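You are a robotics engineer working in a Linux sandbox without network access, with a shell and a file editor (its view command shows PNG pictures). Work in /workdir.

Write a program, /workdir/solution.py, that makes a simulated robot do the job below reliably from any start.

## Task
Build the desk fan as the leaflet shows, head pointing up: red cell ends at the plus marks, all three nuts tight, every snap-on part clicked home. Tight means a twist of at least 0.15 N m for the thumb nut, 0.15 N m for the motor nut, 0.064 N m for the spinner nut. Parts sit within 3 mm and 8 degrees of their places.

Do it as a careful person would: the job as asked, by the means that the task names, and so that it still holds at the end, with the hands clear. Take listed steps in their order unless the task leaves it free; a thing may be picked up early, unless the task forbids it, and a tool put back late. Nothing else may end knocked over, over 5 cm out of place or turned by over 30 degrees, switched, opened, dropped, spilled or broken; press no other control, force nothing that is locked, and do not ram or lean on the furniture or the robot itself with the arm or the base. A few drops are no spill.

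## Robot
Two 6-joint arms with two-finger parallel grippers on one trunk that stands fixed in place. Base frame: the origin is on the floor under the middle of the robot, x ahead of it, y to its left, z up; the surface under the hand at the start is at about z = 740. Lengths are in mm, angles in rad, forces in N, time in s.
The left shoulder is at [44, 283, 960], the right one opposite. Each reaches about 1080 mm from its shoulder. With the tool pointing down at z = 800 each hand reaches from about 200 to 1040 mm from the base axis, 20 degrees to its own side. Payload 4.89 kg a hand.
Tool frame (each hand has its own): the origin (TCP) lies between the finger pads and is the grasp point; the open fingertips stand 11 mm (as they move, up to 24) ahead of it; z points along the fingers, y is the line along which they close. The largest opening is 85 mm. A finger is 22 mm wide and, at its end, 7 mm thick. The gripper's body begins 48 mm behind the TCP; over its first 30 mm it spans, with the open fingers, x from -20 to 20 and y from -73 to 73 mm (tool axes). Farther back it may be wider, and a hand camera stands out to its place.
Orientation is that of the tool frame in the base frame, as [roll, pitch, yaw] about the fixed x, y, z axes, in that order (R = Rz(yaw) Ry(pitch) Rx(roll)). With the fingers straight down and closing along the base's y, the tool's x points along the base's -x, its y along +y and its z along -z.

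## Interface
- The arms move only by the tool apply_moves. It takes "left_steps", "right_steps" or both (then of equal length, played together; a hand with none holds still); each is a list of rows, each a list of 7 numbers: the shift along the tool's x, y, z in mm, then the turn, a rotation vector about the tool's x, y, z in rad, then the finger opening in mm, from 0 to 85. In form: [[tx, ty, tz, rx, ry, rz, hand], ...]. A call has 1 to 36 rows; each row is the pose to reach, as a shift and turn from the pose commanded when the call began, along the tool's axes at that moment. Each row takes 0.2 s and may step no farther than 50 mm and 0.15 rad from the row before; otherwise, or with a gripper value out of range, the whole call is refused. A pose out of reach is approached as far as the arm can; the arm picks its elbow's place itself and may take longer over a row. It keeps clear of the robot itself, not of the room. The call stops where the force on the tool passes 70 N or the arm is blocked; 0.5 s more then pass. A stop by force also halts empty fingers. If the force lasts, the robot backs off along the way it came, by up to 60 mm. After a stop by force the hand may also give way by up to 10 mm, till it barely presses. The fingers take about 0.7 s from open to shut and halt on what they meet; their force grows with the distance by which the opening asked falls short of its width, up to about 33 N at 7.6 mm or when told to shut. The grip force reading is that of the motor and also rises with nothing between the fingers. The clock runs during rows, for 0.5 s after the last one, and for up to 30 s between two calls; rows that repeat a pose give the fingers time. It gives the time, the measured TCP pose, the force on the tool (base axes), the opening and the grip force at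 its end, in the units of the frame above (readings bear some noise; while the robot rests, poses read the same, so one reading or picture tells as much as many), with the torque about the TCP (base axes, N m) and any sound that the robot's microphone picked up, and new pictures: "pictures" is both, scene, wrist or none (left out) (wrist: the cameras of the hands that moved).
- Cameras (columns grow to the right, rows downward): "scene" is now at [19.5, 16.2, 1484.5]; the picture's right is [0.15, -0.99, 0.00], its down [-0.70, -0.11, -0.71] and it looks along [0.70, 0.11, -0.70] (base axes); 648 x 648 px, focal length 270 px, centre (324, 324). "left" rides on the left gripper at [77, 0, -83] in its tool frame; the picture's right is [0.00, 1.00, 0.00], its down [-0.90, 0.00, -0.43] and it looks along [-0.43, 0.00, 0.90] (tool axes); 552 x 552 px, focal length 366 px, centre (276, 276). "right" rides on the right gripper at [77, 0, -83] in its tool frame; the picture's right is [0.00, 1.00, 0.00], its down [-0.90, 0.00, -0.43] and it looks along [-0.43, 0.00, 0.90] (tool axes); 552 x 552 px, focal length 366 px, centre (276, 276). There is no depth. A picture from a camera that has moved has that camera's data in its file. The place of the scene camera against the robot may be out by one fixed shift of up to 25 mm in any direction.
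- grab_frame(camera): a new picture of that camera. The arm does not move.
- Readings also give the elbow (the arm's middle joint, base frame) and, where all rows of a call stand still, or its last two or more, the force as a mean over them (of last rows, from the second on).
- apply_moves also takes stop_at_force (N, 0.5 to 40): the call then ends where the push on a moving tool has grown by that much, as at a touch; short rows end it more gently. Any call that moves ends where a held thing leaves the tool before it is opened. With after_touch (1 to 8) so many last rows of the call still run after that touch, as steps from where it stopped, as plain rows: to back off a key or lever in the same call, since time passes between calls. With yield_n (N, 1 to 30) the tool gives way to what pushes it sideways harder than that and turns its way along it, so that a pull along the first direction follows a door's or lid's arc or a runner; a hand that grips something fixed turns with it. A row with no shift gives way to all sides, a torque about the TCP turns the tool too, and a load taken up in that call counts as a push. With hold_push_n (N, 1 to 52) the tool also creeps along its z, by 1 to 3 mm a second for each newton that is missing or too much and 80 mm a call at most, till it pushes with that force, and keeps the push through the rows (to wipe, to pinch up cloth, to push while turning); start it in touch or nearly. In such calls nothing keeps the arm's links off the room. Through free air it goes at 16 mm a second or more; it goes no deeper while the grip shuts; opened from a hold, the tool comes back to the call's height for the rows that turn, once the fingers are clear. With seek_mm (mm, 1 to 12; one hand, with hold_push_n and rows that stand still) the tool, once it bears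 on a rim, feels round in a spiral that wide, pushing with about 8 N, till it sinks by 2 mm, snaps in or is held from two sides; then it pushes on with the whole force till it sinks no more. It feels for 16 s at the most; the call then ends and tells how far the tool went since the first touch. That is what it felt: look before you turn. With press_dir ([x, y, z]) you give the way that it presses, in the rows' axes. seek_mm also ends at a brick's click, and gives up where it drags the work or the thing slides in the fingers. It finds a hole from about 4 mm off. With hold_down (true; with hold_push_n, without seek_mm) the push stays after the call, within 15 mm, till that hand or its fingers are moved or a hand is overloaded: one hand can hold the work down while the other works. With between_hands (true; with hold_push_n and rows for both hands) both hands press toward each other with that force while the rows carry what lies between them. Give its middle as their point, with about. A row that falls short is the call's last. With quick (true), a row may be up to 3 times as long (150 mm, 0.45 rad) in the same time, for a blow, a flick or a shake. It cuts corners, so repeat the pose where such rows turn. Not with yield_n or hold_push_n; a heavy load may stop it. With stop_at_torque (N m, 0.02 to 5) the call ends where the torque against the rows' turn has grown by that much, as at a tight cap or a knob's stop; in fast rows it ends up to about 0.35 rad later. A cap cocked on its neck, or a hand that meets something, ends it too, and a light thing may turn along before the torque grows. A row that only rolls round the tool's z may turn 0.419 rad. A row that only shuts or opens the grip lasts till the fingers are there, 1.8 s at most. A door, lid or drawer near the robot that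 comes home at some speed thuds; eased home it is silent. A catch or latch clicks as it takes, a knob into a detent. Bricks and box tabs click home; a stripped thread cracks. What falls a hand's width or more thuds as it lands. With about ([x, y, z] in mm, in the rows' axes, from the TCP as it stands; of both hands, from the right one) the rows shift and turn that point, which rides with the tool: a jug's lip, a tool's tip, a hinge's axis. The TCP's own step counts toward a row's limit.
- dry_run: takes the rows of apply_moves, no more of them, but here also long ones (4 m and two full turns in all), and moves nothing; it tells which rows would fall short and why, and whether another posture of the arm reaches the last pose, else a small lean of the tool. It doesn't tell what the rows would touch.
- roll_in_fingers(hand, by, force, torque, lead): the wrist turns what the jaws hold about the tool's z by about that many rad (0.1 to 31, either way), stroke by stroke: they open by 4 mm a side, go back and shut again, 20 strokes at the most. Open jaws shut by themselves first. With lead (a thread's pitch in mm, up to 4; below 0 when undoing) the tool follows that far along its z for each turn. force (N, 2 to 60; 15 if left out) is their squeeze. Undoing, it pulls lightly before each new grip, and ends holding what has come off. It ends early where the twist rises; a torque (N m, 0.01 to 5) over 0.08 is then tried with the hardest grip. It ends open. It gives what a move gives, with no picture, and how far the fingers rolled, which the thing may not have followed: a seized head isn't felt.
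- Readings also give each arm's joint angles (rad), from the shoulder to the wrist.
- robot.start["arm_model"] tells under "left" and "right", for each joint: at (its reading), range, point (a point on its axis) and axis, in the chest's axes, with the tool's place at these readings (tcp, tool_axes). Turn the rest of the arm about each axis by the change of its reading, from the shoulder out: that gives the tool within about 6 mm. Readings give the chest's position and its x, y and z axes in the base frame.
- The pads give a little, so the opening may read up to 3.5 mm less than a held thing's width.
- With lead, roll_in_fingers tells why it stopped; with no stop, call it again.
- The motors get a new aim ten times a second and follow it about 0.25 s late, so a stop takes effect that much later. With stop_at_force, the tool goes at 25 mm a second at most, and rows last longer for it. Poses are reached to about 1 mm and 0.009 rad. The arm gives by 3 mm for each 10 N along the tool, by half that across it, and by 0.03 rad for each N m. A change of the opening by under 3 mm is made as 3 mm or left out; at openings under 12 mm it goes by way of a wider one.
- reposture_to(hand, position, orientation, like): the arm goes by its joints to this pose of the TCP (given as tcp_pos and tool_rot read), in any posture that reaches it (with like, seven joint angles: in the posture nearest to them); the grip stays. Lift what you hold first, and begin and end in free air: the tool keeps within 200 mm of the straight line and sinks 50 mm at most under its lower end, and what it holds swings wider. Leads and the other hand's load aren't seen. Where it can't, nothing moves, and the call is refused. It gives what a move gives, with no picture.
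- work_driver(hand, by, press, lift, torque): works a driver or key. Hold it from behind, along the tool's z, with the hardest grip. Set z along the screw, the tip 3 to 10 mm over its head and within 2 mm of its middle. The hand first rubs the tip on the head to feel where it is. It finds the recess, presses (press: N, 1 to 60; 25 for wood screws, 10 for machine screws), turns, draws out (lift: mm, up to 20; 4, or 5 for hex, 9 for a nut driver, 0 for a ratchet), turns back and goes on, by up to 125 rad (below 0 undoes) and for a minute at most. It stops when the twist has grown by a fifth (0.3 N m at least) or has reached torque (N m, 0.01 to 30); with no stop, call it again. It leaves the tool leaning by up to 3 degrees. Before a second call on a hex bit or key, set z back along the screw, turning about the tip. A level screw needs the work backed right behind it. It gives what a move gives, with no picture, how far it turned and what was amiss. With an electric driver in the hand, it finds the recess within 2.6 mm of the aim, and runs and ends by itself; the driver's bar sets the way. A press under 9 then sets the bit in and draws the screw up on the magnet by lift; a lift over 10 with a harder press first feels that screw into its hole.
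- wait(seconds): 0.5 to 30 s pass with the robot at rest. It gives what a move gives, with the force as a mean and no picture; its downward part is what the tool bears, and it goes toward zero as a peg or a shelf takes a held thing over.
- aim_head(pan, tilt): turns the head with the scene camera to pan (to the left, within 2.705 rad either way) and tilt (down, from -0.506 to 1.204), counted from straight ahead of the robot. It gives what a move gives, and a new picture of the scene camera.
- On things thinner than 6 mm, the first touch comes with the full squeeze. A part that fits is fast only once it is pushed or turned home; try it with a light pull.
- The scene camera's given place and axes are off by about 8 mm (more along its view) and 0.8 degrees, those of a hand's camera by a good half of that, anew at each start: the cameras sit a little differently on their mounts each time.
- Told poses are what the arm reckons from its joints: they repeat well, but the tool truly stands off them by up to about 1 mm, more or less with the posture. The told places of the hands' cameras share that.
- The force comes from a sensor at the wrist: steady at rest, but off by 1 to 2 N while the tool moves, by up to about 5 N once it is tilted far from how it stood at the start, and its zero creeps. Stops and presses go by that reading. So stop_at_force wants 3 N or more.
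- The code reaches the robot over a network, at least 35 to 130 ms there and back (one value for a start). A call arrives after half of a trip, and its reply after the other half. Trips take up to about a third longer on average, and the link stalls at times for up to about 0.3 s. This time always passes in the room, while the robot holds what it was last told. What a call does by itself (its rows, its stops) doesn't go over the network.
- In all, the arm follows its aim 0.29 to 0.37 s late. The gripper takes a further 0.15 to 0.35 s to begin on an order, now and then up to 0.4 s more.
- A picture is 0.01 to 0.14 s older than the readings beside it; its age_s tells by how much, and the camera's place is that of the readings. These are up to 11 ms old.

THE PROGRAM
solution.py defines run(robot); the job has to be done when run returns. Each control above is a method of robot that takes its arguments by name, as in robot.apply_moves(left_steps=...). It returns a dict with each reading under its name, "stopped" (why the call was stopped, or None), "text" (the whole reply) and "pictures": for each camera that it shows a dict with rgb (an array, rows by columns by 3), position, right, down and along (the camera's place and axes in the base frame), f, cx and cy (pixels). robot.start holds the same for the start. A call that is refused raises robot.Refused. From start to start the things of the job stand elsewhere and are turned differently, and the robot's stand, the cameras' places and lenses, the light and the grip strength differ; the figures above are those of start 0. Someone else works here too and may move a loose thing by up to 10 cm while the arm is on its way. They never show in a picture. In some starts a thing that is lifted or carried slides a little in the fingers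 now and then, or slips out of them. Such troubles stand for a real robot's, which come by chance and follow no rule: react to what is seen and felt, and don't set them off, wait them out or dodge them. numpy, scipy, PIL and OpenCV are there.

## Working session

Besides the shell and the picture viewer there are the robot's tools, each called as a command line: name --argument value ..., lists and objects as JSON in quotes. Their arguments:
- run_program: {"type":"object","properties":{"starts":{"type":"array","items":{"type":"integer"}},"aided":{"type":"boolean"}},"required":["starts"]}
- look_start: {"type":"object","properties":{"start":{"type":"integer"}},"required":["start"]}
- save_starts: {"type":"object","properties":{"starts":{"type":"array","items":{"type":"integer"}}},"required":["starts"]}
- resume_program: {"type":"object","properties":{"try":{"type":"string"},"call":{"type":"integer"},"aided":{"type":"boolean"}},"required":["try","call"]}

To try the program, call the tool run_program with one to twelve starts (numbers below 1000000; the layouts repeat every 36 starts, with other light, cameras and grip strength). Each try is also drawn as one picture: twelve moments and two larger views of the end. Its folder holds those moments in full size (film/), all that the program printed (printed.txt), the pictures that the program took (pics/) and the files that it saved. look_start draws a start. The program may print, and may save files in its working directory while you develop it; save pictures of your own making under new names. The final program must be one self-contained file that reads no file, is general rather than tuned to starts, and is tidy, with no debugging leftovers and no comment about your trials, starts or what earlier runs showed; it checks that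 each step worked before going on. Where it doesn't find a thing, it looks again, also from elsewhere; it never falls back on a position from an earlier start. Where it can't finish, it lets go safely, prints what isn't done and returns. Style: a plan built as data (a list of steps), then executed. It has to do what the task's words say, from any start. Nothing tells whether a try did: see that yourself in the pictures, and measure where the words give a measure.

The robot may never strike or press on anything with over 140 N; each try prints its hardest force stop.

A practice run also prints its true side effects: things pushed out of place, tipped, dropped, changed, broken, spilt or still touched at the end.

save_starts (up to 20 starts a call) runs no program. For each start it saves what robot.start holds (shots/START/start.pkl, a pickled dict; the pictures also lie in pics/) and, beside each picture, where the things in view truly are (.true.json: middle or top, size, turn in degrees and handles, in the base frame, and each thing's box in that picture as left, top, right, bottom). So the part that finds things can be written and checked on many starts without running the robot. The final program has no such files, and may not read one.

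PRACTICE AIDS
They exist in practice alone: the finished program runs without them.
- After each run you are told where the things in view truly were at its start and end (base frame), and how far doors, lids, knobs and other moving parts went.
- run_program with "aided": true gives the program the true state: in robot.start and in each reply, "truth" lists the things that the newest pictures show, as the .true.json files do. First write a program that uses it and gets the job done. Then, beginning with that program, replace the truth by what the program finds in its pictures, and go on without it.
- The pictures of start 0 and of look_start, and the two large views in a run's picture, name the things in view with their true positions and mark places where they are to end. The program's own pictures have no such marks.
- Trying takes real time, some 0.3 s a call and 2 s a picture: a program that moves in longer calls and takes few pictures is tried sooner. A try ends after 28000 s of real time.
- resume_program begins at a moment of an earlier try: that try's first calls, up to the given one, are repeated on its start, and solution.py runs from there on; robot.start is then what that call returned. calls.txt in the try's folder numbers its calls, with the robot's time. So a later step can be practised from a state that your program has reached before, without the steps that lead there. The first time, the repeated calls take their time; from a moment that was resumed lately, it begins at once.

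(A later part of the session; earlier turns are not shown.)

run_program --starts '[0,1,2,3,4,5,6,7,8,9,10,11]' --aided true

```text
start 0: the program ran to its end; ended at 2432 s after 1073 calls; force stops 0; side effects: none; picture: runs/016_start0/film.png
truly, at the start (base frame, mm): round fan base middle [743.0, 121.0, 772.0], turned -91.0 degrees; steel ballast middle [926.0, 307.0, 750.0], turned 124.0 degrees; long cell middle [657.0, 509.0, 757.0], turned 2.0 degrees; long cell middle [652.0, 613.0, 749.0], turned -40.0 degrees; fan yoke middle [808.0, 351.0, 781.0], turned -79.0 degrees; motor guard middle [677.0, -65.0, 769.0], turned -89.0 degrees; large motor middle [869.0, 60.0, 774.0], turned 137.0 degrees; large rotor middle [854.0, 553.0, 751.0], turned -25.0 degrees; domed guard middle [877.0, -301.0, 759.0], turned 43.0 degrees; speed board middle [986.0, 386.0, 755.0], turned -32.0 degrees; base deck middle [674.0, 321.0, 750.0], turned -86.0 degrees; speed knob middle [894.0, 241.0, 747.0], turned 141.0 degrees; thumb nut middle [581.0, 141.0, 748.0], turned -31.0 degrees; pivot cap middle [932.0, 183.0, 748.0], turned -165.0 degrees; pivot cap middle [881.0, 146.0, 748.0], turned 66.0 degrees; motor nut middle [910.0, -67.0, 749.0], turned -150.0 degrees
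truly, at the end (base frame, mm): round fan base middle [744.0, 121.0, 772.0], turned -93.0 degrees; fan yoke middle [743.0, 122.0, 823.0], turned -94.0 degrees; motor guard middle [744.0, 122.0, 845.0], turned -94.0 degrees; large rotor middle [747.0, 123.0, 864.0], turned -58.0 degrees; domed guard middle [744.0, 122.0, 889.0], turned 86.0 degrees; base deck middle [744.0, 121.0, 776.0], turned -93.0 degrees; speed knob middle [701.0, 123.0, 781.0], turned -92.0 degrees; pivot cap middle [737.0, 36.0, 864.0], turned 85.0 degrees; pivot cap middle [750.0, 207.0, 864.0], turned -94.0 degrees; motor nut middle [744.0, 122.0, 843.0], turned -167.0 degrees; guard rivet middle [827.0, 116.0, 878.0], turned 176.0 degrees; guard rivet middle [661.0, 128.0, 878.0], turned -5.0 degrees; hub plug middle [744.0, 122.0, 907.0], turned -23.0 degrees; cell holder middle [659.0, 475.0, 750.0], turned -88.0 degrees
first cell: the cell was dropped for practice.
speed knob: the speed knob was dropped for practice.
first pivot cap: the pivot cap was dropped for practice.
first push pin: the push pin was dropped for practice.
The fan is built.

start 1: the program ran to its end; ended at 3651 s after 1721 calls; force stops 0; side effects: none; picture: runs/016_start1/film.png
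truly, at the start (base frame, mm): round fan base middle [639.0, 186.0, 772.0], turned -85.0 degrees; steel ballast middle [501.0, 255.0, 750.0], turned 112.0 degrees; long cell middle [593.0, 697.0, 749.0], turned 115.0 degrees; long cell middle [552.0, 613.0, 749.0], turned 0.0 degrees; fan yoke middle [738.0, 446.0, 781.0], turned 50.0 degrees; motor guard middle [575.0, -11.0, 769.0], turned -96.0 degrees; large motor middle [648.0, -167.0, 774.0], turned 69.0 degrees; large rotor middle [855.0, 638.0, 751.0], turned -83.0 degrees; domed guard middle [822.0, -160.0, 759.0], turned 7.0 degrees; speed board middle [816.0, 311.0, 755.0], turned 60.0 degrees; base deck middle [536.0, 380.0, 750.0], turned -87.0 degrees; thumb nut middle [507.0, 155.0, 748.0], turned 57.0 degrees; pivot cap middle [811.0, 195.0, 748.0], turned -97.0 degrees; pivot cap middle [786.0, 147.0, 748.0], turned -121.0 degrees; motor nut middle [722.0, -21.0, 749.0], turned -91.0 degrees; spinner nut middle [574.0, -215.0, 748.0], turned 88.0 degrees
truly, at the end (base frame, mm): round fan base middle [640.0, 185.0, 772.0], turned -87.0 degrees; fan yoke middle [639.0, 185.0, 823.0], turned -88.0 degrees; motor guard middle [639.0, 185.0, 845.0], turned -88.0 degrees; large motor middle [642.0, 137.0, 857.0], turned 90.0 degrees; large rotor middle [855.0, 638.0, 751.0], turned -83.0 degrees; domed guard middle [822.0, -160.0, 759.0], turned 7.0 degrees; base deck middle [640.0, 185.0, 776.0], turned -87.0 degrees; speed knob middle [597.0, 183.0, 781.0], turned -87.0 degrees; pivot cap middle [642.0, 99.0, 864.0], turned 92.0 degrees; pivot cap middle [636.0, 271.0, 864.0], turned 92.0 degrees; motor nut middle [722.0, -21.0, 749.0], turned -91.0 degrees; spinner nut middle [574.0, -215.0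, 748.0], turned 88.0 degrees; guard rivet middle [752.0, 265.0, 751.0], turned -77.0 degrees; guard rivet middle [647.0, 588.0, 751.0], turned 80.0 degrees; hub plug middle [797.0, 57.0, 748.0], turned -45.0 degrees; cell holder middle [542.0, 530.0, 750.0], turned -87.0 degrees
ballast: the ballast was dropped for practice.
first cell: the cell slipped out of the fingers.
thumb nut: the thumb nut was dropped for practice.
second pivot cap: the fingers did not close on the pivot cap.
second pivot cap: the pivot cap is no longer where it was.
motor: the motor was dropped for practice.
motor: no motor is seen standing ready.
Trouble: no hand can pick up the motor.
motor: the motor is no longer where it was.
motor: the motor is no longer where it was.
motor: the motor is no longer where it was.
motor: no motor is seen standing ready.
motor: no motor is seen standing ready.
Trouble: no hand can pick up the motor.
Trouble: no hand can pick up the motor.
Not done: motor, motor nut, rotor, spinner nut, domed guard, first push pin, second push pin, push pins pushed home, hub plug, pivot caps still home.

start 2: the program ran to its end; ended at 2514 s after 1190 calls; force stops 0; side effects: none; picture: runs/016_start2/film.png
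truly, at the start (base frame, mm): round fan base middle [708.0, -30.0, 772.0], turned -91.0 degrees; steel ballast middle [810.0, 146.0, 750.0], turned -106.0 degrees; long cell middle [599.0, 456.0, 749.0], turned -178.0 degrees; long cell middle [737.0, 435.0, 749.0], turned 25.0 degrees; fan yoke middle [748.0, 209.0, 781.0], turned -85.0 degrees; motor guard middle [673.0, -222.0, 769.0], turned -88.0 degrees; large motor middle [807.0, -183.0, 774.0], turned -143.0 degrees; large rotor middle [919.0, 409.0, 751.0], turned 86.0 degrees; domed guard middle [803.0, -501.0, 759.0], turned 69.0 degrees; speed board middle [883.0, -34.0, 755.0], turned -41.0 degrees; base deck middle [631.0, 169.0, 750.0], turned 87.0 degrees; speed knob middle [877.0, 247.0, 747.0], turned 19.0 degrees; thumb nut middle [583.0, 51.0, 748.0], turned -45.0 degrees; pivot cap middle [901.0, 144.0, 748.0], turned 23.0 degrees; pivot cap middle [930.0, 84.0, 748.0], turned -25.0 degrees; motor nut middle [888.0, -267.0, 749.0], turned -156.0 degrees
truly, at the end (base frame, mm): round fan base middle [710.0, -30.0, 772.0], turned -94.0 degrees; fan yoke middle [710.0, -30.0, 823.0], turned 85.0 degrees; motor guard middle [709.0, -29.0, 845.0], turned -95.0 degrees; large rotor middle [707.0, -29.0, 864.0], turned 86.0 degrees; domed guard middle [709.0, -29.0, 889.0], turned 85.0 degrees; base deck middle [710.0, -30.0, 776.0], turned -94.0 degrees; speed knob middle [667.0, -27.0, 781.0], turned -93.0 degrees; pivot cap middle [702.0, -116.0, 864.0], turned -95.0 degrees; pivot cap middle [717.0, 56.0, 864.0], turned -95.0 degrees; motor nut middle [709.0, -29.0, 843.0], turned -132.0 degrees; guard rivet middle [792.0, -37.0, 878.0], turned -101.0 degrees; guard rivet middle [627.0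, -22.0, 878.0], turned -147.0 degrees; hub plug middle [709.0, -29.0, 907.0], turned -73.0 degrees; cell holder middle [651.0, 323.0, 750.0], turned -86.0 degrees
The cell has slid in the fingers.
speed board: the speed board was dropped for practice.
speed board: no speed board is seen standing ready.
yoke: the yoke was dropped for practice.
motor nut: the motor nut was dropped for practice.
spinner nut: the spinner nut was dropped for practice.
The fan is built.

start 3: the program ran to its end; ended at 2880 s after 1348 calls; force stops 0; side effects: none; picture: runs/016_start3/film.png
truly, at the start (base frame, mm): round fan base middle [723.0, 22.0, 772.0], turned -96.0 degrees; steel ballast middle [585.0, 93.0, 750.0], turned -92.0 degrees; long cell middle [612.0, 552.0, 749.0], turned 144.0 degrees; long cell middle [693.0, 486.0, 749.0], turned -98.0 degrees; fan yoke middle [777.0, 219.0, 781.0], turned -88.0 degrees; motor guard middle [668.0, -173.0, 769.0], turned -90.0 degrees; large motor middle [846.0, 103.0, 774.0], turned 22.0 degrees; large rotor middle [829.0, 448.0, 751.0], turned -87.0 degrees; domed guard middle [853.0, -406.0, 759.0], turned -101.0 degrees; speed board middle [932.0, 25.0, 755.0], turned -66.0 degrees; base deck middle [648.0, 216.0, 750.0], turned -86.0 degrees; speed knob middle [941.0, 297.0, 747.0], turned -5.0 degrees; thumb nut middle [598.0, -38.0, 748.0], turned -137.0 degrees; pivot cap middle [876.0, 205.0, 748.0], turned 56.0 degrees; pivot cap middle [866.0, -229.0, 748.0], turned -153.0 degrees; motor nut middle [834.0, -118.0, 749.0], turned -6.0 degrees
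truly, at the end (base frame, mm): round fan base middle [725.0, 22.0, 772.0], turned -97.0 degrees; fan yoke middle [725.0, 21.0, 823.0], turned -99.0 degrees; motor guard middle [725.0, 22.0, 845.0], turned -99.0 degrees; large rotor middle [728.0, 21.0, 864.0], turned -98.0 degrees; domed guard middle [726.0, 21.0, 889.0], turned -99.0 degrees; base deck middle [725.0, 22.0, 776.0], turned -97.0 degrees; speed knob middle [682.0, 27.0, 781.0], turned -97.0 degrees; pivot cap middle [737.0, 106.0, 864.0], turned 82.0 degrees; pivot cap middle [712.0, -64.0, 864.0], turned -98.0 degrees; guard rivet middle [977.0, 82.0, 746.0], turned -173.0 degrees; hub plug middle [845.0, -34.0, 748.0], turned -131.0 degrees; cell holder middle [642.0, 380.0, 750.0], turned -87.0 degrees
first cell: the fingers did not close on the cell.
first cell: the cell is no longer where it was.
deck: the deck was dropped for practice.
first pivot cap: the pivot cap was dropped for practice.
rotor: the rotor was dropped for practice.
first push pin: the push pin was dropped for practice.
second push pin: the push pin is no longer where it was.
second push pin: the push pin does not look as it should.
Trouble: the fingers did not close on the push pin.
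Trouble: the push pin is no longer where it was.
second push pin: the push pin is no longer where it was.
second push pin: the push pin is no longer where it was.
second push pin: the push pin is no longer where it was.
second push pin: the push pin is no longer where it was.
second push pin: the push pin is no longer where it was.
Not done: second push pin, push pins pushed home, hub plug, pivot caps still home.

start 4: the program ran to its end; ended at 1976 s after 915 calls; force stops 0; side effects: none; picture: runs/016_start4/film.png
truly, at the start (base frame, mm): round fan base middle [591.0, 130.0, 772.0], turned -93.0 degrees; steel ballast middle [474.0, 156.0, 750.0], turned 11.0 degrees; long cell middle [452.0, 423.0, 749.0], turned 139.0 degrees; long cell middle [597.0, 578.0, 749.0], turned 99.0 degrees; fan yoke middle [756.0, 434.0, 781.0], turned 179.0 degrees; motor guard middle [570.0, -73.0, 769.0], turned -89.0 degrees; large motor middle [732.0, 155.0, 774.0], turned -16.0 degrees; large rotor middle [806.0, 569.0, 751.0], turned 106.0 degrees; domed guard middle [689.0, -241.0, 759.0], turned -94.0 degrees; speed board middle [616.0, 503.0, 755.0], turned -94.0 degrees; base deck middle [547.0, 299.0, 750.0], turned -89.0 degrees; speed knob middle [786.0, 191.0, 747.0], turned -102.0 degrees; thumb nut middle [472.0, 96.0, 748.0], turned -33.0 degrees; pivot cap middle [802.0, -9.0, 748.0], turned -46.0 degrees; pivot cap middle [752.0, 91.0, 748.0], turned 66.0 degrees; motor nut middle [730.0, -39.0, 749.0], turned -94.0 degrees
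truly, at the end (base frame, mm): round fan base middle [594.0, 128.0, 772.0], turned -96.0 degrees; fan yoke middle [593.0, 129.0, 823.0], turned 84.0 degrees; motor guard middle [593.0, 128.0, 845.0], turned -96.0 degrees; large motor middle [587.0, 145.0, 860.0], turned -113.0 degrees; large rotor middle [806.0, 569.0, 751.0], turned 106.0 degrees; domed guard middle [689.0, -241.0, 759.0], turned -94.0 degrees; base deck middle [594.0, 128.0, 776.0], turned -96.0 degrees; speed knob middle [551.0, 133.0, 781.0], turned -95.0 degrees; pivot cap middle [584.0, 43.0, 864.0], turned 84.0 degrees; pivot cap middle [602.0, 214.0, 864.0], turned 84.0 degrees; motor nut middle [730.0, -39.0, 749.0], turned -94.0 degrees; spinner nut middle [517.0, -290.0, 748.0], turned 93.0 degrees; hub plug middle [695.0, 276.0, 748.0], turned -139.0 degrees; cell holder middle [542.0, 480.0, 750.0], turned -87.0 degrees
first cell: the cell was dropped for practice.
first cell: the fingers did not close on the cell.
first cell: the cell is no longer where it was.
The cell has slid in the fingers.
motor guard: the motor guard was dropped for practice.
The pivot cap has slid in the fingers.
motor: the motor was dropped for practice.
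motor: the motor is no longer where it was.
motor: the motor is no longer where it was.
motor: the motor is no longer where it was.
motor: the motor is no longer where it was.
motor: the motor is no longer where it was.
motor: the motor is no longer where it was.
Not done: motor, motor nut, rotor, spinner nut, domed guard, first push pin, second push pin, push pins pushed home, hub plug, pivot caps still home.

start 5: the program ran to its end; ended at 3513 s after 1551 calls; force stops 0; side effects: none; picture: runs/016_start5/film.png
truly, at the start (base frame, mm): round fan base middle [747.0, 137.0, 772.0], turned -87.0 degrees; steel ballast middle [611.0, 204.0, 750.0], turned -24.0 degrees; long cell middle [641.0, 579.0, 749.0], turned 118.0 degrees; long cell middle [576.0, 466.0, 749.0], turned 91.0 degrees; fan yoke middle [772.0, 329.0, 781.0], turned -68.0 degrees; motor guard middle [682.0, -61.0, 769.0], turned -87.0 degrees; large motor middle [836.0, -140.0, 774.0], turned 57.0 degrees; large rotor middle [809.0, 510.0, 751.0], turned -91.0 degrees; domed guard middle [768.0, -295.0, 759.0], turned -73.0 degrees; speed board middle [968.0, 351.0, 755.0], turned 12.0 degrees; base deck middle [599.0, 325.0, 750.0], turned 75.0 degrees; speed knob middle [861.0, 193.0, 747.0], turned -161.0 degrees; thumb nut middle [583.0, 94.0, 748.0], turned 36.0 degrees; pivot cap middle [914.0, 270.0, 748.0], turned -126.0 degrees; pivot cap middle [934.0, -38.0, 748.0], turned -171.0 degrees; motor nut middle [869.0, -32.0, 749.0], turned 155.0 degrees
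truly, at the end (base frame, mm): round fan base middle [749.0, 136.0, 772.0], turned -83.0 degrees; fan yoke middle [749.0, 136.0, 823.0], turned -83.0 degrees; motor guard middle [749.0, 136.0, 845.0], turned -83.0 degrees; large rotor middle [750.0, 134.0, 864.0], turned -155.0 degrees; domed guard middle [749.0, 136.0, 889.0], turned -83.0 degrees; base deck middle [749.0, 136.0, 776.0], turned -83.0 degrees; speed knob middle [706.0, 130.0, 781.0], turned -83.0 degrees; pivot cap middle [738.0, 222.0, 864.0], turned 97.0 degrees; pivot cap middle [759.0, 51.0, 864.0], turned -84.0 degrees; guard rivet middle [749.0, 319.0, 751.0], turned 24.0 degrees; cell holder middle [642.0, 480.0, 750.0], turned -87.0 degrees
speed knob: the speed knob was dropped for practice.
Trouble: the fingers met something on their way to the speed knob.
Trouble: the fingers met something on their way to the speed knob.
thumb nut: the thumb nut was dropped for practice.
spinner nut: the spinner nut was dropped for practice.
first push pin: the push pin was dropped for practice.
second push pin: the push pin is no longer where it was.
second push pin: no push pin is seen standing ready.
push pins pushed home: the push pin does not sit on its seat.
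push pins pushed home: the push pin does not sit on its seat.
push pins pushed home: the push pin does not sit on its seat.
push pins pushed home: the push pin is no longer where it was.
push pins pushed home: the push pin is no longer where it was.
push pins pushed home: no push pin is seen standing ready.
push pins pushed home: the push pin does not sit on its seat.
Not done: push pins pushed home, hub plug, pivot caps still home.

start 6: the program ran to its end; ended at 1768 s after 849 calls; force stops 0; side effects: none; picture: runs/016_start6/film.png
truly, at the start (base frame, mm): round fan base middle [770.0, 130.0, 772.0], turned -96.0 degrees; steel ballast middle [629.0, 198.0, 750.0], turned -74.0 degrees; long cell middle [784.0, 394.0, 749.0], turned -154.0 degrees; long cell middle [607.0, 561.0, 749.0], turned 69.0 degrees; fan yoke middle [846.0, 327.0, 781.0], turned -94.0 degrees; motor guard middle [756.0, -76.0, 769.0], turned -89.0 degrees; large motor middle [896.0, 16.0, 774.0], turned -101.0 degrees; large rotor middle [883.0, 582.0, 751.0], turned -34.0 degrees; domed guard middle [773.0, -323.0, 759.0], turned 139.0 degrees; speed board middle [1001.0, 429.0, 755.0], turned 14.0 degrees; base deck middle [726.0, 311.0, 750.0], turned -94.0 degrees; speed knob middle [993.0, 175.0, 747.0], turned 116.0 degrees; thumb nut middle [646.0, 73.0, 748.0], turned 127.0 degrees; pivot cap middle [980.0, 364.0, 748.0], turned 71.0 degrees; pivot cap middle [946.0, 305.0, 748.0], turned -86.0 degrees; motor nut middle [968.0, -53.0, 749.0], turned 83.0 degrees
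truly, at the end (base frame, mm): round fan base middle [772.0, 130.0, 772.0], turned -97.0 degrees; fan yoke middle [772.0, 130.0, 823.0], turned 83.0 degrees; motor guard middle [772.0, 130.0, 845.0], turned -97.0 degrees; large motor middle [896.0, 16.0, 774.0], turned -101.0 degrees; large rotor middle [883.0, 582.0, 751.0], turned -34.0 degrees; domed guard middle [773.0, -323.0, 759.0], turned 139.0 degrees; base deck middle [772.0, 130.0, 776.0], turned -97.0 degrees; speed knob middle [729.0, 135.0, 781.0], turned -97.0 degrees; pivot cap middle [761.0, 45.0, 866.0], turned 82.0 degrees; pivot cap middle [747.0, 119.0, 843.0], turned -145.0 degrees; motor nut middle [638.0, -131.0, 749.0], turned 83.0 degrees; spinner nut middle [610.0, -189.0, 748.0], turned 136.0 degrees; hub plug middle [922.0, 173.0, 748.0], turned 85.0 degrees; cell holder middle [702.0, 474.0, 750.0], turned -99.0 degrees
ballast: the ballast was dropped for practice.
first pivot cap: the pivot cap was dropped for practice.
Trouble: no hand can pick up the pivot cap.
second pivot cap: no hand can take the pivot cap.
Trouble: no hand can pick up the pivot cap.
second pivot cap: no hand can take the pivot cap.
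Trouble: the pivot cap is no longer where it was.
second pivot cap: no hand can take the pivot cap.
Trouble: the pivot cap is no longer where it was.
second pivot cap: no hand can take the pivot cap.
Trouble: the pivot cap is no longer where it was.
second pivot cap: no hand can take the pivot cap.
Trouble: the pivot cap is no longer where it was.
second pivot cap: no hand can take the pivot cap.
Trouble: the pivot cap is no longer where it was.
second pivot cap: no hand can take the pivot cap.
Trouble: the pivot cap is no longer where it was.
Not done: second pivot cap, pivot caps pushed home, motor, motor nut, rotor, spinner nut, domed guard, first push pin, second push pin, push pins pushed home, hub plug, pivot caps still home.

start 7: the program ran to its end; ended at 3482 s after 1604 calls; force stops 0; side effects: none; picture: runs/016_start7/film.png
truly, at the start (base frame, mm): round fan base middle [667.0, 121.0, 772.0], turned -95.0 degrees; steel ballast middle [481.0, 207.0, 750.0], turned 175.0 degrees; long cell middle [548.0, 631.0, 749.0], turned -168.0 degrees; long cell middle [468.0, 436.0, 749.0], turned -179.0 degrees; fan yoke middle [695.0, 325.0, 781.0], turned -86.0 degrees; motor guard middle [563.0, -77.0, 769.0], turned -90.0 degrees; large motor middle [735.0, -66.0, 774.0], turned -10.0 degrees; large rotor middle [686.0, 574.0, 751.0], turned 160.0 degrees; domed guard middle [747.0, -311.0, 759.0], turned -32.0 degrees; speed board middle [803.0, 223.0, 755.0], turned 114.0 degrees; base deck middle [563.0, 328.0, 750.0], turned -79.0 degrees; speed knob middle [815.0, 79.0, 747.0], turned 45.0 degrees; thumb nut middle [522.0, 61.0, 748.0], turned 28.0 degrees; pivot cap middle [683.0, -54.0, 748.0], turned -10.0 degrees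; pivot cap middle [779.0, 133.0, 748.0], turned 55.0 degrees; motor nut middle [781.0, -146.0, 749.0], turned -48.0 degrees
truly, at the end (base frame, mm): round fan base middle [669.0, 122.0, 772.0], turned -97.0 degrees; fan yoke middle [669.0, 123.0, 823.0], turned -98.0 degrees; motor guard middle [668.0, 123.0, 845.0], turned -98.0 degrees; large motor middle [682.0, 100.0, 860.0], turned 71.0 degrees; large rotor middle [686.0, 574.0, 751.0], turned 160.0 degrees; domed guard middle [747.0, -311.0, 759.0], turned -32.0 degrees; base deck middle [669.0, 122.0, 776.0], turned -97.0 degrees; speed knob middle [626.0, 127.0, 781.0], turned -96.0 degrees; pivot cap middle [681.0, 208.0, 864.0], turned 82.0 degrees; pivot cap middle [657.0, 38.0, 864.0], turned -98.0 degrees; motor nut middle [781.0, -146.0, 749.0], turned -48.0 degrees; spinner nut middle [498.0, -213.0, 748.0], turned -28.0 degrees; guard rivet middle [800.0, 456.0, 751.0], turned 37.0 degrees; hub plug middle [849.0, -7.0, 748.0], turned -148.0 degrees; cell holder middle [542.0, 480.0, 750.0], turned -87.0 degrees
speed board: the speed board was dropped for practice.
Trouble: the fingers did not close on the speed board.
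Trouble: the fingers did not close on the speed board.
Trouble: the fingers did not close on the speed board.
Trouble: the fingers did not close on the speed board.
Trouble: the fingers did not close on the speed board.
Trouble: the fingers did not close on the speed board.
deck: the deck was dropped for practice.
motor: the motor was dropped for practice.
motor: the motor is no longer where it was.
motor: the motor is no longer where it was.
motor: no motor is seen standing ready.
motor: no motor is seen standing ready.
motor: the motor is no longer where it was.
motor: the motor is no longer where it was.
Not done: motor, motor nut, rotor, spinner nut, domed guard, first push pin, second push pin, push pins pushed home, hub plug, pivot caps still home.

start 8: the program ran to its end; ended at 1829 s after 792 calls; force stops 0; side effects: none; picture: runs/016_start8/film.png
truly, at the start (base frame, mm): round fan base middle [735.0, 124.0, 772.0], turned -83.0 degrees; steel ballast middle [605.0, 184.0, 750.0], turned -86.0 degrees; long cell middle [580.0, 590.0, 749.0], turned 22.0 degrees; long cell middle [571.0, 467.0, 749.0], turned 103.0 degrees; fan yoke middle [782.0, 326.0, 781.0], turned -90.0 degrees; motor guard middle [670.0, -66.0, 769.0], turned -92.0 degrees; large motor middle [860.0, 142.0, 774.0], turned -166.0 degrees; large rotor middle [794.0, 579.0, 751.0], turned -9.0 degrees; domed guard middle [948.0, -209.0, 759.0], turned -165.0 degrees; speed board middle [902.0, 232.0, 755.0], turned 0.0 degrees; base deck middle [641.0, 304.0, 750.0], turned -89.0 degrees; speed knob middle [879.0, 387.0, 747.0], turned -110.0 degrees; thumb nut middle [593.0, 73.0, 748.0], turned -160.0 degrees; pivot cap middle [815.0, -131.0,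 748.0], turned 165.0 degrees; pivot cap middle [925.0, 310.0, 748.0], turned 138.0 degrees; motor nut middle [832.0, -21.0, 749.0], turned -157.0 degrees
truly, at the end (base frame, mm): round fan base middle [735.0, 122.0, 772.0], turned -83.0 degrees; steel ballast middle [777.0, 127.0, 756.0], turned -64.0 degrees; long cell middle [751.0, 170.0, 762.0], turned -18.0 degrees; long cell middle [740.0, 86.0, 755.0], turned 7.0 degrees; fan yoke middle [782.0, 326.0, 781.0], turned -90.0 degrees; motor guard middle [670.0, -66.0, 769.0], turned -92.0 degrees; large motor middle [860.0, 142.0, 774.0], turned -166.0 degrees; large rotor middle [794.0, 579.0, 751.0], turned -9.0 degrees; domed guard middle [948.0, -209.0, 759.0], turned -165.0 degrees; speed board middle [902.0, 232.0, 755.0], turned 0.0 degrees; base deck middle [641.0, 304.0, 750.0], turned -89.0 degrees; speed knob middle [879.0, 387.0, 747.0], turned -110.0 degrees; thumb nut middle [593.0, 73.0, 748.0], turned -160.0 degrees; pivot cap middle [815.0, -131.0, 748.0], turned 165.0 degrees; pivot cap middle [925.0, 310.0, 748.0], turned 138.0 degrees; motor nut middle [832.0, -21.0, 749.0], turned -157.0 degrees
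first cell: the cell was dropped for practice.
Trouble: the cell slipped out of the fingers.
Trouble: no hand can pick up the cell.
Trouble: no hand can pick up the cell.
Trouble: no hand can pick up the cell.
second cell: no cell is seen standing ready.
Trouble: no hand can pick up the cell.
Trouble: no hand can pick up the cell.
Trouble: no hand can pick up the cell.
Trouble: no hand can pick up the cell.
Trouble: no hand can pick up the cell.
second cell: no cell is seen standing ready.
Trouble: no hand can pick up the cell.
Trouble: no hand can pick up the cell.
Trouble: no hand can pick up the cell.
Trouble: no hand can pick up the cell.
second cell: no cell is seen standing ready.
Trouble: no hand can pick up the cell.
Trouble: no hand can pick up the cell.
Trouble: no hand can pick up the cell.
Trouble: no hand can pick up the cell.
Trouble: no hand can pick up the cell.
second cell: no cell is seen standing ready.
Trouble: no hand can pick up the cell.
Trouble: no hand can pick up the cell.
Trouble: no hand can pick up the cell.
Trouble: no hand can pick up the cell.
second cell: no cell is seen standing ready.
Trouble: no hand can pick up the cell.
Trouble: no hand can pick up the cell.
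Trouble: no hand can pick up the cell.
Trouble: no hand can pick up the cell.
Trouble: no hand can pick up the cell.
second cell: no cell is seen standing ready.
Trouble: no hand can pick up the cell.
Trouble: no hand can pick up the cell.
Trouble: no hand can pick up the cell.
Trouble: no hand can pick up the cell.
second cell: no cell is seen standing ready.
Trouble: no hand can pick up the cell.
Trouble: no hand can pick up the cell.
Trouble: no hand can pick up the cell.
Trouble: no hand can pick up the cell.
Trouble: no hand can pick up the cell.
Not done: second cell, speed board, deck, speed knob, far parts fetched, yoke, thumb nut, motor guard, first pivot cap, second pivot cap, pivot caps pushed home, motor, motor nut, rotor, spinner nut, domed guard, first push pin, second push pin, push pins pushed home, hub plug, pivot caps still home.

start 9: the program ran to its end; ended at 3482 s after 1565 calls; force stops 0; side effects: df rear on the floor; picture: runs/016_start9/film.png
truly, at the start (base frame, mm): round fan base middle [711.0, 140.0, 772.0], turned -91.0 degrees; steel ballast middle [586.0, 159.0, 750.0], turned 137.0 degrees; long cell middle [619.0, 592.0, 749.0], turned 8.0 degrees; long cell middle [643.0, 477.0, 757.0], turned 1.0 degrees; fan yoke middle [844.0, 250.0, 781.0], turned -100.0 degrees; motor guard middle [651.0, -44.0, 769.0], turned -87.0 degrees; large motor middle [814.0, 7.0, 774.0], turned 103.0 degrees; large rotor middle [920.0, 538.0, 751.0], turned 57.0 degrees; domed guard middle [931.0, -295.0, 759.0], turned -72.0 degrees; speed board middle [1037.0, 367.0, 755.0], turned -37.0 degrees; base deck middle [653.0, 315.0, 750.0], turned -80.0 degrees; speed knob middle [948.0, 392.0, 747.0], turned -27.0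 degrees; thumb nut middle [582.0, 101.0, 748.0], turned 61.0 degrees; pivot cap middle [893.0, -103.0, 748.0], turned 71.0 degrees; pivot cap middle [938.0, -9.0, 748.0], turned -92.0 degrees; motor nut middle [801.0, -104.0, 749.0], turned 72.0 degrees
truly, at the end (base frame, mm): round fan base middle [712.0, 138.0, 772.0], turned -89.0 degrees; fan yoke middle [712.0, 138.0, 823.0], turned 90.0 degrees; motor guard middle [256.0, 239.0, 29.0], turned -123.0 degrees; large motor middle [814.0, 7.0, 774.0], turned 103.0 degrees; large rotor middle [920.0, 538.0, 751.0], turned 57.0 degrees; domed guard middle [931.0, -295.0, 759.0], turned -72.0 degrees; base deck middle [712.0, 138.0, 776.0], turned -89.0 degrees; speed knob middle [669.0, 138.0, 781.0], turned -90.0 degrees; thumb nut middle [712.0, 138.0, 798.0], turned 70.0 degrees; pivot cap middle [893.0, -103.0, 748.0], turned 71.0 degrees; pivot cap middle [650.0, 320.0, 748.0], turned -47.0 degrees; motor nut middle [801.0, -104.0, 749.0], turned 72.0 degrees; spinner nut middle [578.0, -255.0, 748.0], turned -114.0 degrees; guard rivet middle [787.0, 464.0, 751.0], turned 8.0 degrees; guard rivet middle [602.0, 419.0, 751.0], turned 94.0 degrees; hub plug middle [930.0, 120.0, 748.0], turned -136.0 degrees
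 did not close on the motor guard.
Trouble: the fingers did not close on the motor guard.
motor guard: no motor guard is seen standing ready.
Trouble: the fingers did not close on the motor guard.
Trouble: the fingers did not close on the motor guard.
Trouble: the fingers did not close on the motor guard.
Trouble: the fingers did not close on the motor guard.
Trouble: the fingers did not close on the motor guard.
Trouble: the fingers did not close on the motor guard.
Trouble: the fingers did not close on the motor guard.
Trouble: the fingers did not close on the motor guard.
Trouble: the fingers did not close on the motor guard.
motor guard: no motor guard is seen standing ready.
Trouble: the fingers did not close on the motor guard.
Trouble: the fingers did not close on the motor guard.
Trouble: the fingers did not close on the motor guard.
Trouble: the fingers did not close on the motor guard.
Trouble: the fingers did not close on the motor guard.
Trouble: the fingers did not close on the motor guard.
Trouble: the fingers did not close on the motor guard.
Trouble: the fingers did not close on the motor guard.
Trouble: the fingers did not close on the motor guard.
motor guard: no motor guard is seen standing ready.
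Trouble: the fingers did not close on the motor guard.
Trouble: the fingers did not close on the motor guard.
Trouble: the fingers did not close on the motor guard.
Trouble: the fingers did not close on the motor guard.
Trouble: the fingers did not close on the motor guard.
Trouble: the fingers did not close on the motor guard.
Trouble: the fingers did not close on the motor guard.
Trouble: the fingers did not close on the motor guard.
Trouble: the fingers did not close on the motor guard.
motor guard: no motor guard is seen standing ready.
Trouble: the fingers did not close on the motor guard.
Trouble: the fingers did not close on the motor guard.
Trouble: the fingers did not close on the motor guard.
Trouble: the fingers did not close on the motor guard.
Trouble: the fingers did not close on the motor guard.
Trouble: the fingers did not close on the motor guard.
Trouble: the fingers did not close on the motor guard.
Trouble: the fingers did not close on the motor guard.
Trouble: the fingers did not close on the motor guard.
Not done: motor guard, first pivot cap, second pivot cap, pivot caps pushed home, motor, motor nut, rotor, spinner nut, domed guard, first push pin, second push pin, push pins pushed home, hub plug, pivot caps still home.

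start 10: the program ran to its end; ended at 2569 s after 1156 calls; force stops 0; side effects: none; picture: runs/016_start10/film.png
truly, at the start (base frame, mm): round fan base middle [811.0, 19.0, 772.0], turned -91.0 degrees; steel ballast middle [676.0, 65.0, 750.0], turned -32.0 degrees; long cell middle [757.0, 381.0, 754.0], turned -176.0 degrees; long cell middle [606.0, 394.0, 749.0], turned -114.0 degrees; fan yoke middle [873.0, 219.0, 781.0], turned -84.0 degrees; motor guard middle [722.0, -170.0, 769.0], turned -86.0 degrees; large motor middle [790.0, 175.0, 774.0], turned -171.0 degrees; large rotor middle [949.0, 452.0, 751.0], turned -175.0 degrees; domed guard middle [1050.0, -329.0, 759.0], turned -150.0 degrees; speed board middle [954.0, 287.0, 755.0], turned 146.0 degrees; base deck middle [655.0, 247.0, 750.0], turned 80.0 degrees; speed knob middle [937.0, 230.0, 747.0], turned -5.0 degrees; thumb nut middle [620.0, 19.0, 748.0], turned 77.0 degrees; pivot cap middle [940.0, 107.0, 748.0], turned 147.0 degrees; pivot cap middle [929.0, -4.0, 748.0], turned 111.0 degrees; motor nut middle [940.0, -74.0, 749.0], turned 33.0 degrees
truly, at the end (base frame, mm): round fan base middle [811.0, 18.0, 772.0], turned -92.0 degrees; fan yoke middle [811.0, 18.0, 823.0], turned -93.0 degrees; motor guard middle [811.0, 18.0, 845.0], turned -93.0 degrees; large rotor middle [808.0, 17.0, 864.0], turned 113.0 degrees; domed guard middle [810.0, 18.0, 889.0], turned -93.0 degrees; base deck middle [811.0, 18.0, 776.0], turned -92.0 degrees; speed knob middle [768.0, 20.0, 781.0], turned -93.0 degrees; pivot cap middle [806.0, -68.0, 864.0], turned 87.0 degrees; pivot cap middle [815.0, 104.0, 864.0], turned 87.0 degrees; motor nut middle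 [811.0, 18.0, 843.0], turned 33.0 degrees; guard rivet middle [894.0, 14.0, 878.0], turned 157.0 degrees; guard rivet middle [728.0, 23.0, 878.0], turned 48.0 degrees; hub plug middle [810.0, 18.0, 907.0], turned 149.0 degrees; cell holder middle [691.0, 421.0, 750.0], turned -92.0 degrees
first cell: the cell was dropped for practice.
The cell has slid in the fingers.
The speed knob has slid in the fingers.
yoke: the yoke slipped out of the fingers.
thumb nut: the thumb nut was dropped for practice.
motor: the motor was dropped for practice.
The motor has slid in the fingers.
spinner nut: the spinner nut was dropped for practice.
spinner nut: the spinner nut slipped out of the fingers.
The domed guard has slid in the fingers.
The pivot cap is fast, but does not look as it should.
The fan is built.

start 11: the program ran to its end; ended at 2706 s after 1223 calls; force stops 0; side effects: none; picture: runs/016_start11/film.png
truly, at the start (base frame, mm): round fan base middle [697.0, 85.0, 772.0], turned -90.0 degrees; steel ballast middle [560.0, 118.0, 750.0], turned 2.0 degrees; long cell middle [629.0, 591.0, 749.0], turned -135.0 degrees; long cell middle [542.0, 530.0, 749.0], turned 58.0 degrees; fan yoke middle [735.0, 271.0, 781.0], turned -96.0 degrees; motor guard middle [597.0, -110.0, 769.0], turned -10.0 degrees; large motor middle [816.0, 133.0, 774.0], turned -146.0 degrees; large rotor middle [876.0, 541.0, 751.0], turned 19.0 degrees; domed guard middle [712.0, -359.0, 759.0], turned 172.0 degrees; speed board middle [861.0, 298.0, 755.0], turned 89.0 degrees; base deck middle [583.0, 260.0, 750.0], turned 68.0 degrees; speed knob middle [810.0, 194.0, 747.0], turned -153.0 degrees; thumb nut middle [544.0, 55.0, 748.0], turned 174.0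 degrees; pivot cap middle [934.0, 412.0, 748.0], turned -45.0 degrees; pivot cap middle [832.0, -54.0, 748.0], turned -162.0 degrees; motor nut middle [799.0, -145.0, 749.0], turned 7.0 degrees
truly, at the end (base frame, mm): round fan base middle [662.0, 13.0, 772.0], turned -74.0 degrees; fan yoke middle [662.0, 14.0, 823.0], turned 106.0 degrees; motor guard middle [662.0, 14.0, 845.0], turned -74.0 degrees; large rotor middle [665.0, 15.0, 864.0], turned -74.0 degrees; domed guard middle [661.0, 14.0, 889.0], turned -74.0 degrees; base deck middle [662.0, 13.0, 776.0], turned -74.0 degrees; speed knob middle [620.0, 1.0, 781.0], turned -74.0 degrees; pivot cap middle [638.0, 96.0, 864.0], turned -74.0 degrees; pivot cap middle [685.0, -69.0, 864.0], turned -75.0 degrees; motor nut middle [662.0, 14.0, 843.0], turned -5.0 degrees; guard rivet middle [742.0, 37.0, 878.0], turned -38.0 degrees; guard rivet middle [582.0, -9.0, 878.0], turned 99.0 degrees; hub plug middle [661.0, 14.0, 907.0], turned -65.0 degrees; cell holder middle [592.0, 430.0, 750.0], turned -87.0 degrees
left camera trued up: the views of the base do not agree.
The cell has slid in the fingers.
speed board: the speed board was dropped for practice.
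The deck does not go in yet.
motor guard: the motor guard is no longer where it was.
motor guard: no motor guard is seen standing ready.
first pivot cap: the pivot cap was dropped for practice.
motor: the motor slipped out of the fingers.
The motor has slid in the fingers.
domed guard: the domed guard was dropped for practice.
first push pin: the push pin was dropped for practice.
Trouble: the fingers met something on their way to the push pin.
The push pin has slid in the fingers.
The fan is built.
```

```bash
cd /workdir; cat dev/lg.sh; for s in 1 4 7; do echo "#### $s"; awk '/^DROP.*motor \(/{f=1} f' runs/016_start$s/log.txt | grep -v "stock\|\] fan\|steady" | head -n 34 | cut -c1-200; done
```

```text
#!/bin/bash
# lg.sh RUN START from-pattern [lines] [width]
grep -v "! [a-z]* joints allow[^|]*$" /workdir/runs/$1_start$2/log.txt | sed 's/[a-z]* joints allow[^]]*\]//; s/  */ /g; s/\[ /[/g; s/ T\[[^]]*\]//; s/-0\. /0 /g; s/\([[ ]\)0\. /\10 /g; s/ spun .*\(\[[0-9. ]*\]\)$/ \1/' | grep -v " stock \| steady " | awk -v p="$3" 'f||$0~p{f=1;print}' | head -${4:-40} | cut -c1-${5:-150}
#### 1
DROP 646 motor (639.5,185.7,899.4 y91.8 t0.0) 12/15
>> motor: the motor was dropped for practice.
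  [653] finds 0.20(637.5,186.9,844.2 y88.0 t164.3) 0.19(642.0,167.8,832.8 y-1.9 t91.7) 0.19(635.8,184.2,849.8 y2.4 t163.5) 0.19(640.8,188.8,836.7 y-178.3 t162.6)
  [684] missing ['motor']
  [684] finds 0.26(640.1,187.0,838.2 y-70.1 t149.3) 0.26(630.2,183.0,851.6 y-80.6 t147.1) 0.22(636.9,187.3,839.6 y50.6 t154.0) 0.20(641.0,187.6,841.3 y-14.9 t162.5)
  [691] made out motor(635.9,188.5,840.2 y47.5 t159.2) 0.23 True TRUE[ 16.6 -57.3  48.5] z857 t50
  [697] made out motor(635.2,186.7,841.9 y99.5 t157.0) 0.21 True TRUE[ 19.9 -47.7  46.3] z857 t50
  [703] made out motor(641.7,188.9,837.3 y175.2 t160.9) 0.21 True TRUE[-10.  -56.   51.8] z857 t50
  [734] missing ['motor']
  [734] finds 0.24(635.6,185.5,865.8 y132.9 t158.1) 0.23(633.6,178.2,842.4 y-37.5 t128.9) 0.22(631.8,185.1,849.9 y-145.9 t145.1) 0.21(1095.8,20.1,786.8 y-88.1 t131.9)
  [741] made out motor(639.6,186.9,841.8 y114.9 t152.7) 0.25 True TRUE[-11.1 -57.6  45.4] z857 t50
  [747] made out motor(1042.7,61.6,759.8 y91.1 t86.8) 0.06 True TRUE[-432.1   88.1   95.3] z857 t50
  [778] missing ['motor']
  [778] finds 0.24(823.1,-170.5,764.8 y-8.9 t104.6) 0.17(630.9,276.6,882.9 y-2.3 t151.0) 0.16(831.8,-159.6,751.0 y-121.8 t23.5) 0.12(629.2,274.1,874.9 y-162.3 t137.5)
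  [784] made out motor(837.3,-161.6,782.3 y-115.6 t115.2) 0.20 True TRUE[-165.   293.9   89.1] z857 t50
== motor @785 t=1748 cpu=236 mem=500 07:04
  [817] missing ['motor']
  [817] finds 0.26(631.0,182.8,847.7 y-48.3 t137.8) 0.25(635.7,187.1,841.4 y75.5 t153.1) 0.21(624.3,186.7,823.7 y-115.0 t56.8) 0.21(644.8,183.8,832.5 y1.6 t16.4)
  [824] made out motor(635.3,188.3,839.9 y50.4 t162.3) 0.22 True TRUE[ 15.1 -57.3  49.4] z857 t50
  [830] made out motor(636.3,190.0,843.6 y51.5 t155.4) 0.17 True TRUE[ 19.8 -51.7  44.2] z857 t50
  [836] made out motor(635.1,187.4,840.7 y101.2 t155.5) 0.22 True TRUE[ 20.  -45.3  47.1] z857 t50
  [867] missing ['motor']
  [867] finds 0.27(636.7,166.2,851.9 y77.6 t101.0) 0.25(637.0,177.5,840.6 y139.5 t125.8) 0.22(638.4,178.2,845.2 y-169.4 t129.7) 0.19(646.8,174.1,833.7 y10.1 t104.2)
  [874] made out motor(638.4,186.9,838.3 y92.8 t155.7) 0.27 True TRUE[ -7.2 -58.7  49.6] z857 t50
  [880] made out motor(640.2,186.2,839.5 y96.5 t151.4) 0.26 True TRUE[-14.2 -52.1  47.3] z857 t50
  [911] missing ['motor']
  [911] finds 0.27(601.2,244.2,896.6 y31.8 t147.0) 0.26(817.3,-128.8,771.8 y12.6 t97.9) 0.25(604.2,211.7,867.9 y-61.9 t121.0) 0.25(601.2,219.2,869.0 y33.5 t137.5)
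  [918] made out motor(634.6,190.1,846.3 y26.5 t159.4) 0.22 True TRUE[  1.8 -42.6  42.4] z857 t50
  [924] made out motor(810.0,-158.2,799.3 y83.1 t147.3) 0.26 True TRUE[-186.1  298.3   86.2] z857 t50
  [930] made out motor(637.0,187.2,841.7 y-92.6 t151.1) 0.28 True TRUE[ -9.4 -42.5  45. ] z857 t50
>> motor: no motor is seen standing ready.
>> Trouble: no hand can pick up the motor.
  [938] finds 0.24(639.6,189.1,837.5 y-94.2 t155.5) 0.22(637.2,188.1,838.0 y20.9 t161.0) 0.21(636.7,187.5,841.4 y84.2 t163.8) 0.19(635.9,186.9,840.0 y87.0 t155.4)
  [944] made out motor(640.1,186.8,840.7 y-85.3 t153.5) 0.21 True TRUE[-11.2 -57.5  46.6] z857 t50
#### 4
DROP 648 motor (593.5,128.6,883.2 y84.1 t0.0) 16/18
>> motor: the motor was dropped for practice.
  [655] finds 0.14(617.0,122.5,807.0 y63.8 t80.3) 0.14(597.5,125.7,837.4 y66.3 t152.3) 0.14(562.1,110.0,834.5 y-57.4 t171.9) 0.14(577.0,129.2,828.3 y-83.0 t97.0)
  [686] missing []
== motor @687 t=1567 cpu=172 mem=454 06:59
  [694] take left motor(700.0,116.5,739.7 y-5.0 t0.0) cost 4.3 taking 3.0 lean 10 w 6
  [698] missing ['motor']
>> motor: the motor is no longer where it was.
== motor @699 t=1597 cpu=179 mem=454 06:59
  [730] missing []
  [737] take left motor(703.9,117.0,739.6 y84.0 t0.0) cost 3.3 taking 2.0 lean 10 w 6
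  [741] missing ['motor']
>> motor: the motor is no longer where it was.
== motor @742 t=1670 cpu=188 mem=454 07:01
  [773] missing []
  [780] take left motor(698.9,117.3,739.9 y-4.3 t0.0) cost 4.6 taking 3.3 lean 10 w 6
  [784] missing ['motor']
>> motor: the motor is no longer where it was.
== motor @785 t=1746 cpu=199 mem=454 07:03
  [816] missing []
  [823] take left motor(700.0,117.0,739.8 y-6.0 t0.0) cost 4.2 taking 2.8 lean 10 w 6
  [827] missing ['motor']
>> motor: the motor is no longer where it was.
== motor @828 t=1822 cpu=210 mem=454 07:05
  [859] missing []
  [866] take left motor(706.0,116.5,740.0 y-5.2 t0.0) cost 3.2 taking 1.9 lean 10 w 6
  [870] missing ['motor']
>> motor: the motor is no longer where it was.
== motor @871 t=1898 cpu=220 mem=454 07:07
  [902] missing []
  [909] take left motor(700.3,116.7,739.8 y174.2 t0.0) cost 4.1 taking 2.8 lean 10 w 6
  [913] missing []
>> motor: the motor is no longer where it was.
>> Not done: motor, motor nut, rotor, spinner nut, domed guard, first push pin, second push pin, push pins pushed home, hub plug, pivot caps still home.
#### 7
DROP 816 motor (679.9,91.7,899.3 y-113.3 t0.1) 13/19
>> motor: the motor was dropped for practice.
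  [823] finds 0.20(847.5,-6.0,748.0 y-102.3 t29.5) 0.19(667.0,123.8,838.0 y-108.4 t154.2) 0.19(665.8,124.2,837.5 y-116.1 t151.7) 0.18(667.9,123.8,822.9 y-96.8 t167.5)
  [829] made out motor(847.5,-6.8,742.2 y-62.4 t1.3) 0.16 False TRUE[-165.1  106.2   83.9] z860 t27
  [860] missing ['motor', 'push pin']
  [860] finds 0.30(746.5,-294.5,784.1 y-159.7 t112.4) 0.30(724.6,-320.9,829.4 y-12.4 t155.9) 0.27(761.7,-309.7,783.6 y115.6 t120.7) 0.24(630.1,121.0,880.5 y-68.2 t171.8)
  [866] made out motor(755.6,-295.7,776.9 y138.9 t109.8) 0.25 True TRUE[-58.9 424.1  94.5] z860 t27
  [872] made out motor(762.6,-300.1,774.7 y161.9 t111.5) 0.26 True TRUE[-60.8 424.6  97.7] z860 t27
  [878] made out motor(664.6,122.2,840.8 y-70.4 t158.7) 0.22 True TRUE[ 28.7 -17.4  50.8] z860 t27
  [910] missing []
== motor @911 t=2083 cpu=356 mem=504 07:12
  [917] take right motor(782.4,-249.5,740.1 y175.8 t0.0) cost 2.3 taking 1.0 lean 0 w 6
  [921] missing ['motor']
>> motor: the motor is no longer where it was.
== motor @922 t=2107 cpu=359 mem=504 07:12
  [954] missing ['motor']
  [954] finds 0.29(734.9,-314.5,797.5 y-6.7 t147.9) 0.28(734.7,-316.5,791.4 y-85.2 t136.7) 0.26(663.7,122.1,846.2 y-82.7 t147.4) 0.25(1101.8,528.7,785.3 y-68.8 t127.9)
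  [960] made out motor(747.0,-321.2,798.6 y-10.0 t146.8) 0.27 True TRUE[-64.2 402.6  89.8] z860 t27
  [966] made out motor(681.1,100.7,861.1 y-98.5 t154.6) 0.22 True TRUE[-13.5   1.6  29.5] z860 t27
  [973] made out motor(1098.7,522.5,792.4 y-86.3 t136.2) 0.15 True TRUE[-439.9 -425.7   92. ] z860 t27
  [1004] missing []
  [1010] take right motor(700.0,-373.6,740.0 y100.8 t0.0) cost 2.2 taking 0.9 lean 0 w 6
  [1014] missing ['motor']
>> motor: the motor is no longer where it was.
== motor @1015 t=2289 cpu=393 mem=504 07:16
  [1047] missing ['motor']
  [1047] finds 0.29(749.7,-316.2,803.1 y-174.0 t159.3) 0.29(734.0,-316.6,793.2 y-87.6 t136.0) 0.28(735.0,-314.9,798.0 y-9.7 t145.3) 0.27(735.4,-313.8,795.5 y89.7 t144.4)
  [1053] made out motor(764.7,-310.6,779.1 y-163.4 t110.3) 0.24 True TRUE[-50.9 411.3  92.7] z860 t27
  [1059] made out motor(750.7,-299.4,795.1 y-162.0 t141.2) 0.25 True TRUE[-64.8 420.3  91.3] z860 t27
  [1065] made out motor(668.3,125.0,835.4 y59.5 t158.8) 0.18 True TRUE[  3.6 -32.   56.2] z860 t27
  [1097] missing ['motor']
  [1097] finds 0.29(751.4,-312.3,810.6 y19.8 t138.0) 0.27(751.1,-311.9,806.2 y17.4 t165.8) 0.26(735.0,-310.7,798.2 y-76.5 t142.4) 0.25(738.2,-297.8,765.2 y-147.1 t88.4)
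  [1103] made out motor(764.1,-306.1,776.6 y-37.2 t108.0) 0.27 True TRUE[-51.  414.7  93.8] z860 t27
  [1109] made out motor(750.1,-301.7,796.6 y-6.3 t142.7) 0.25 True TRUE[-59.9 420.5  90.4] z860 t27
```

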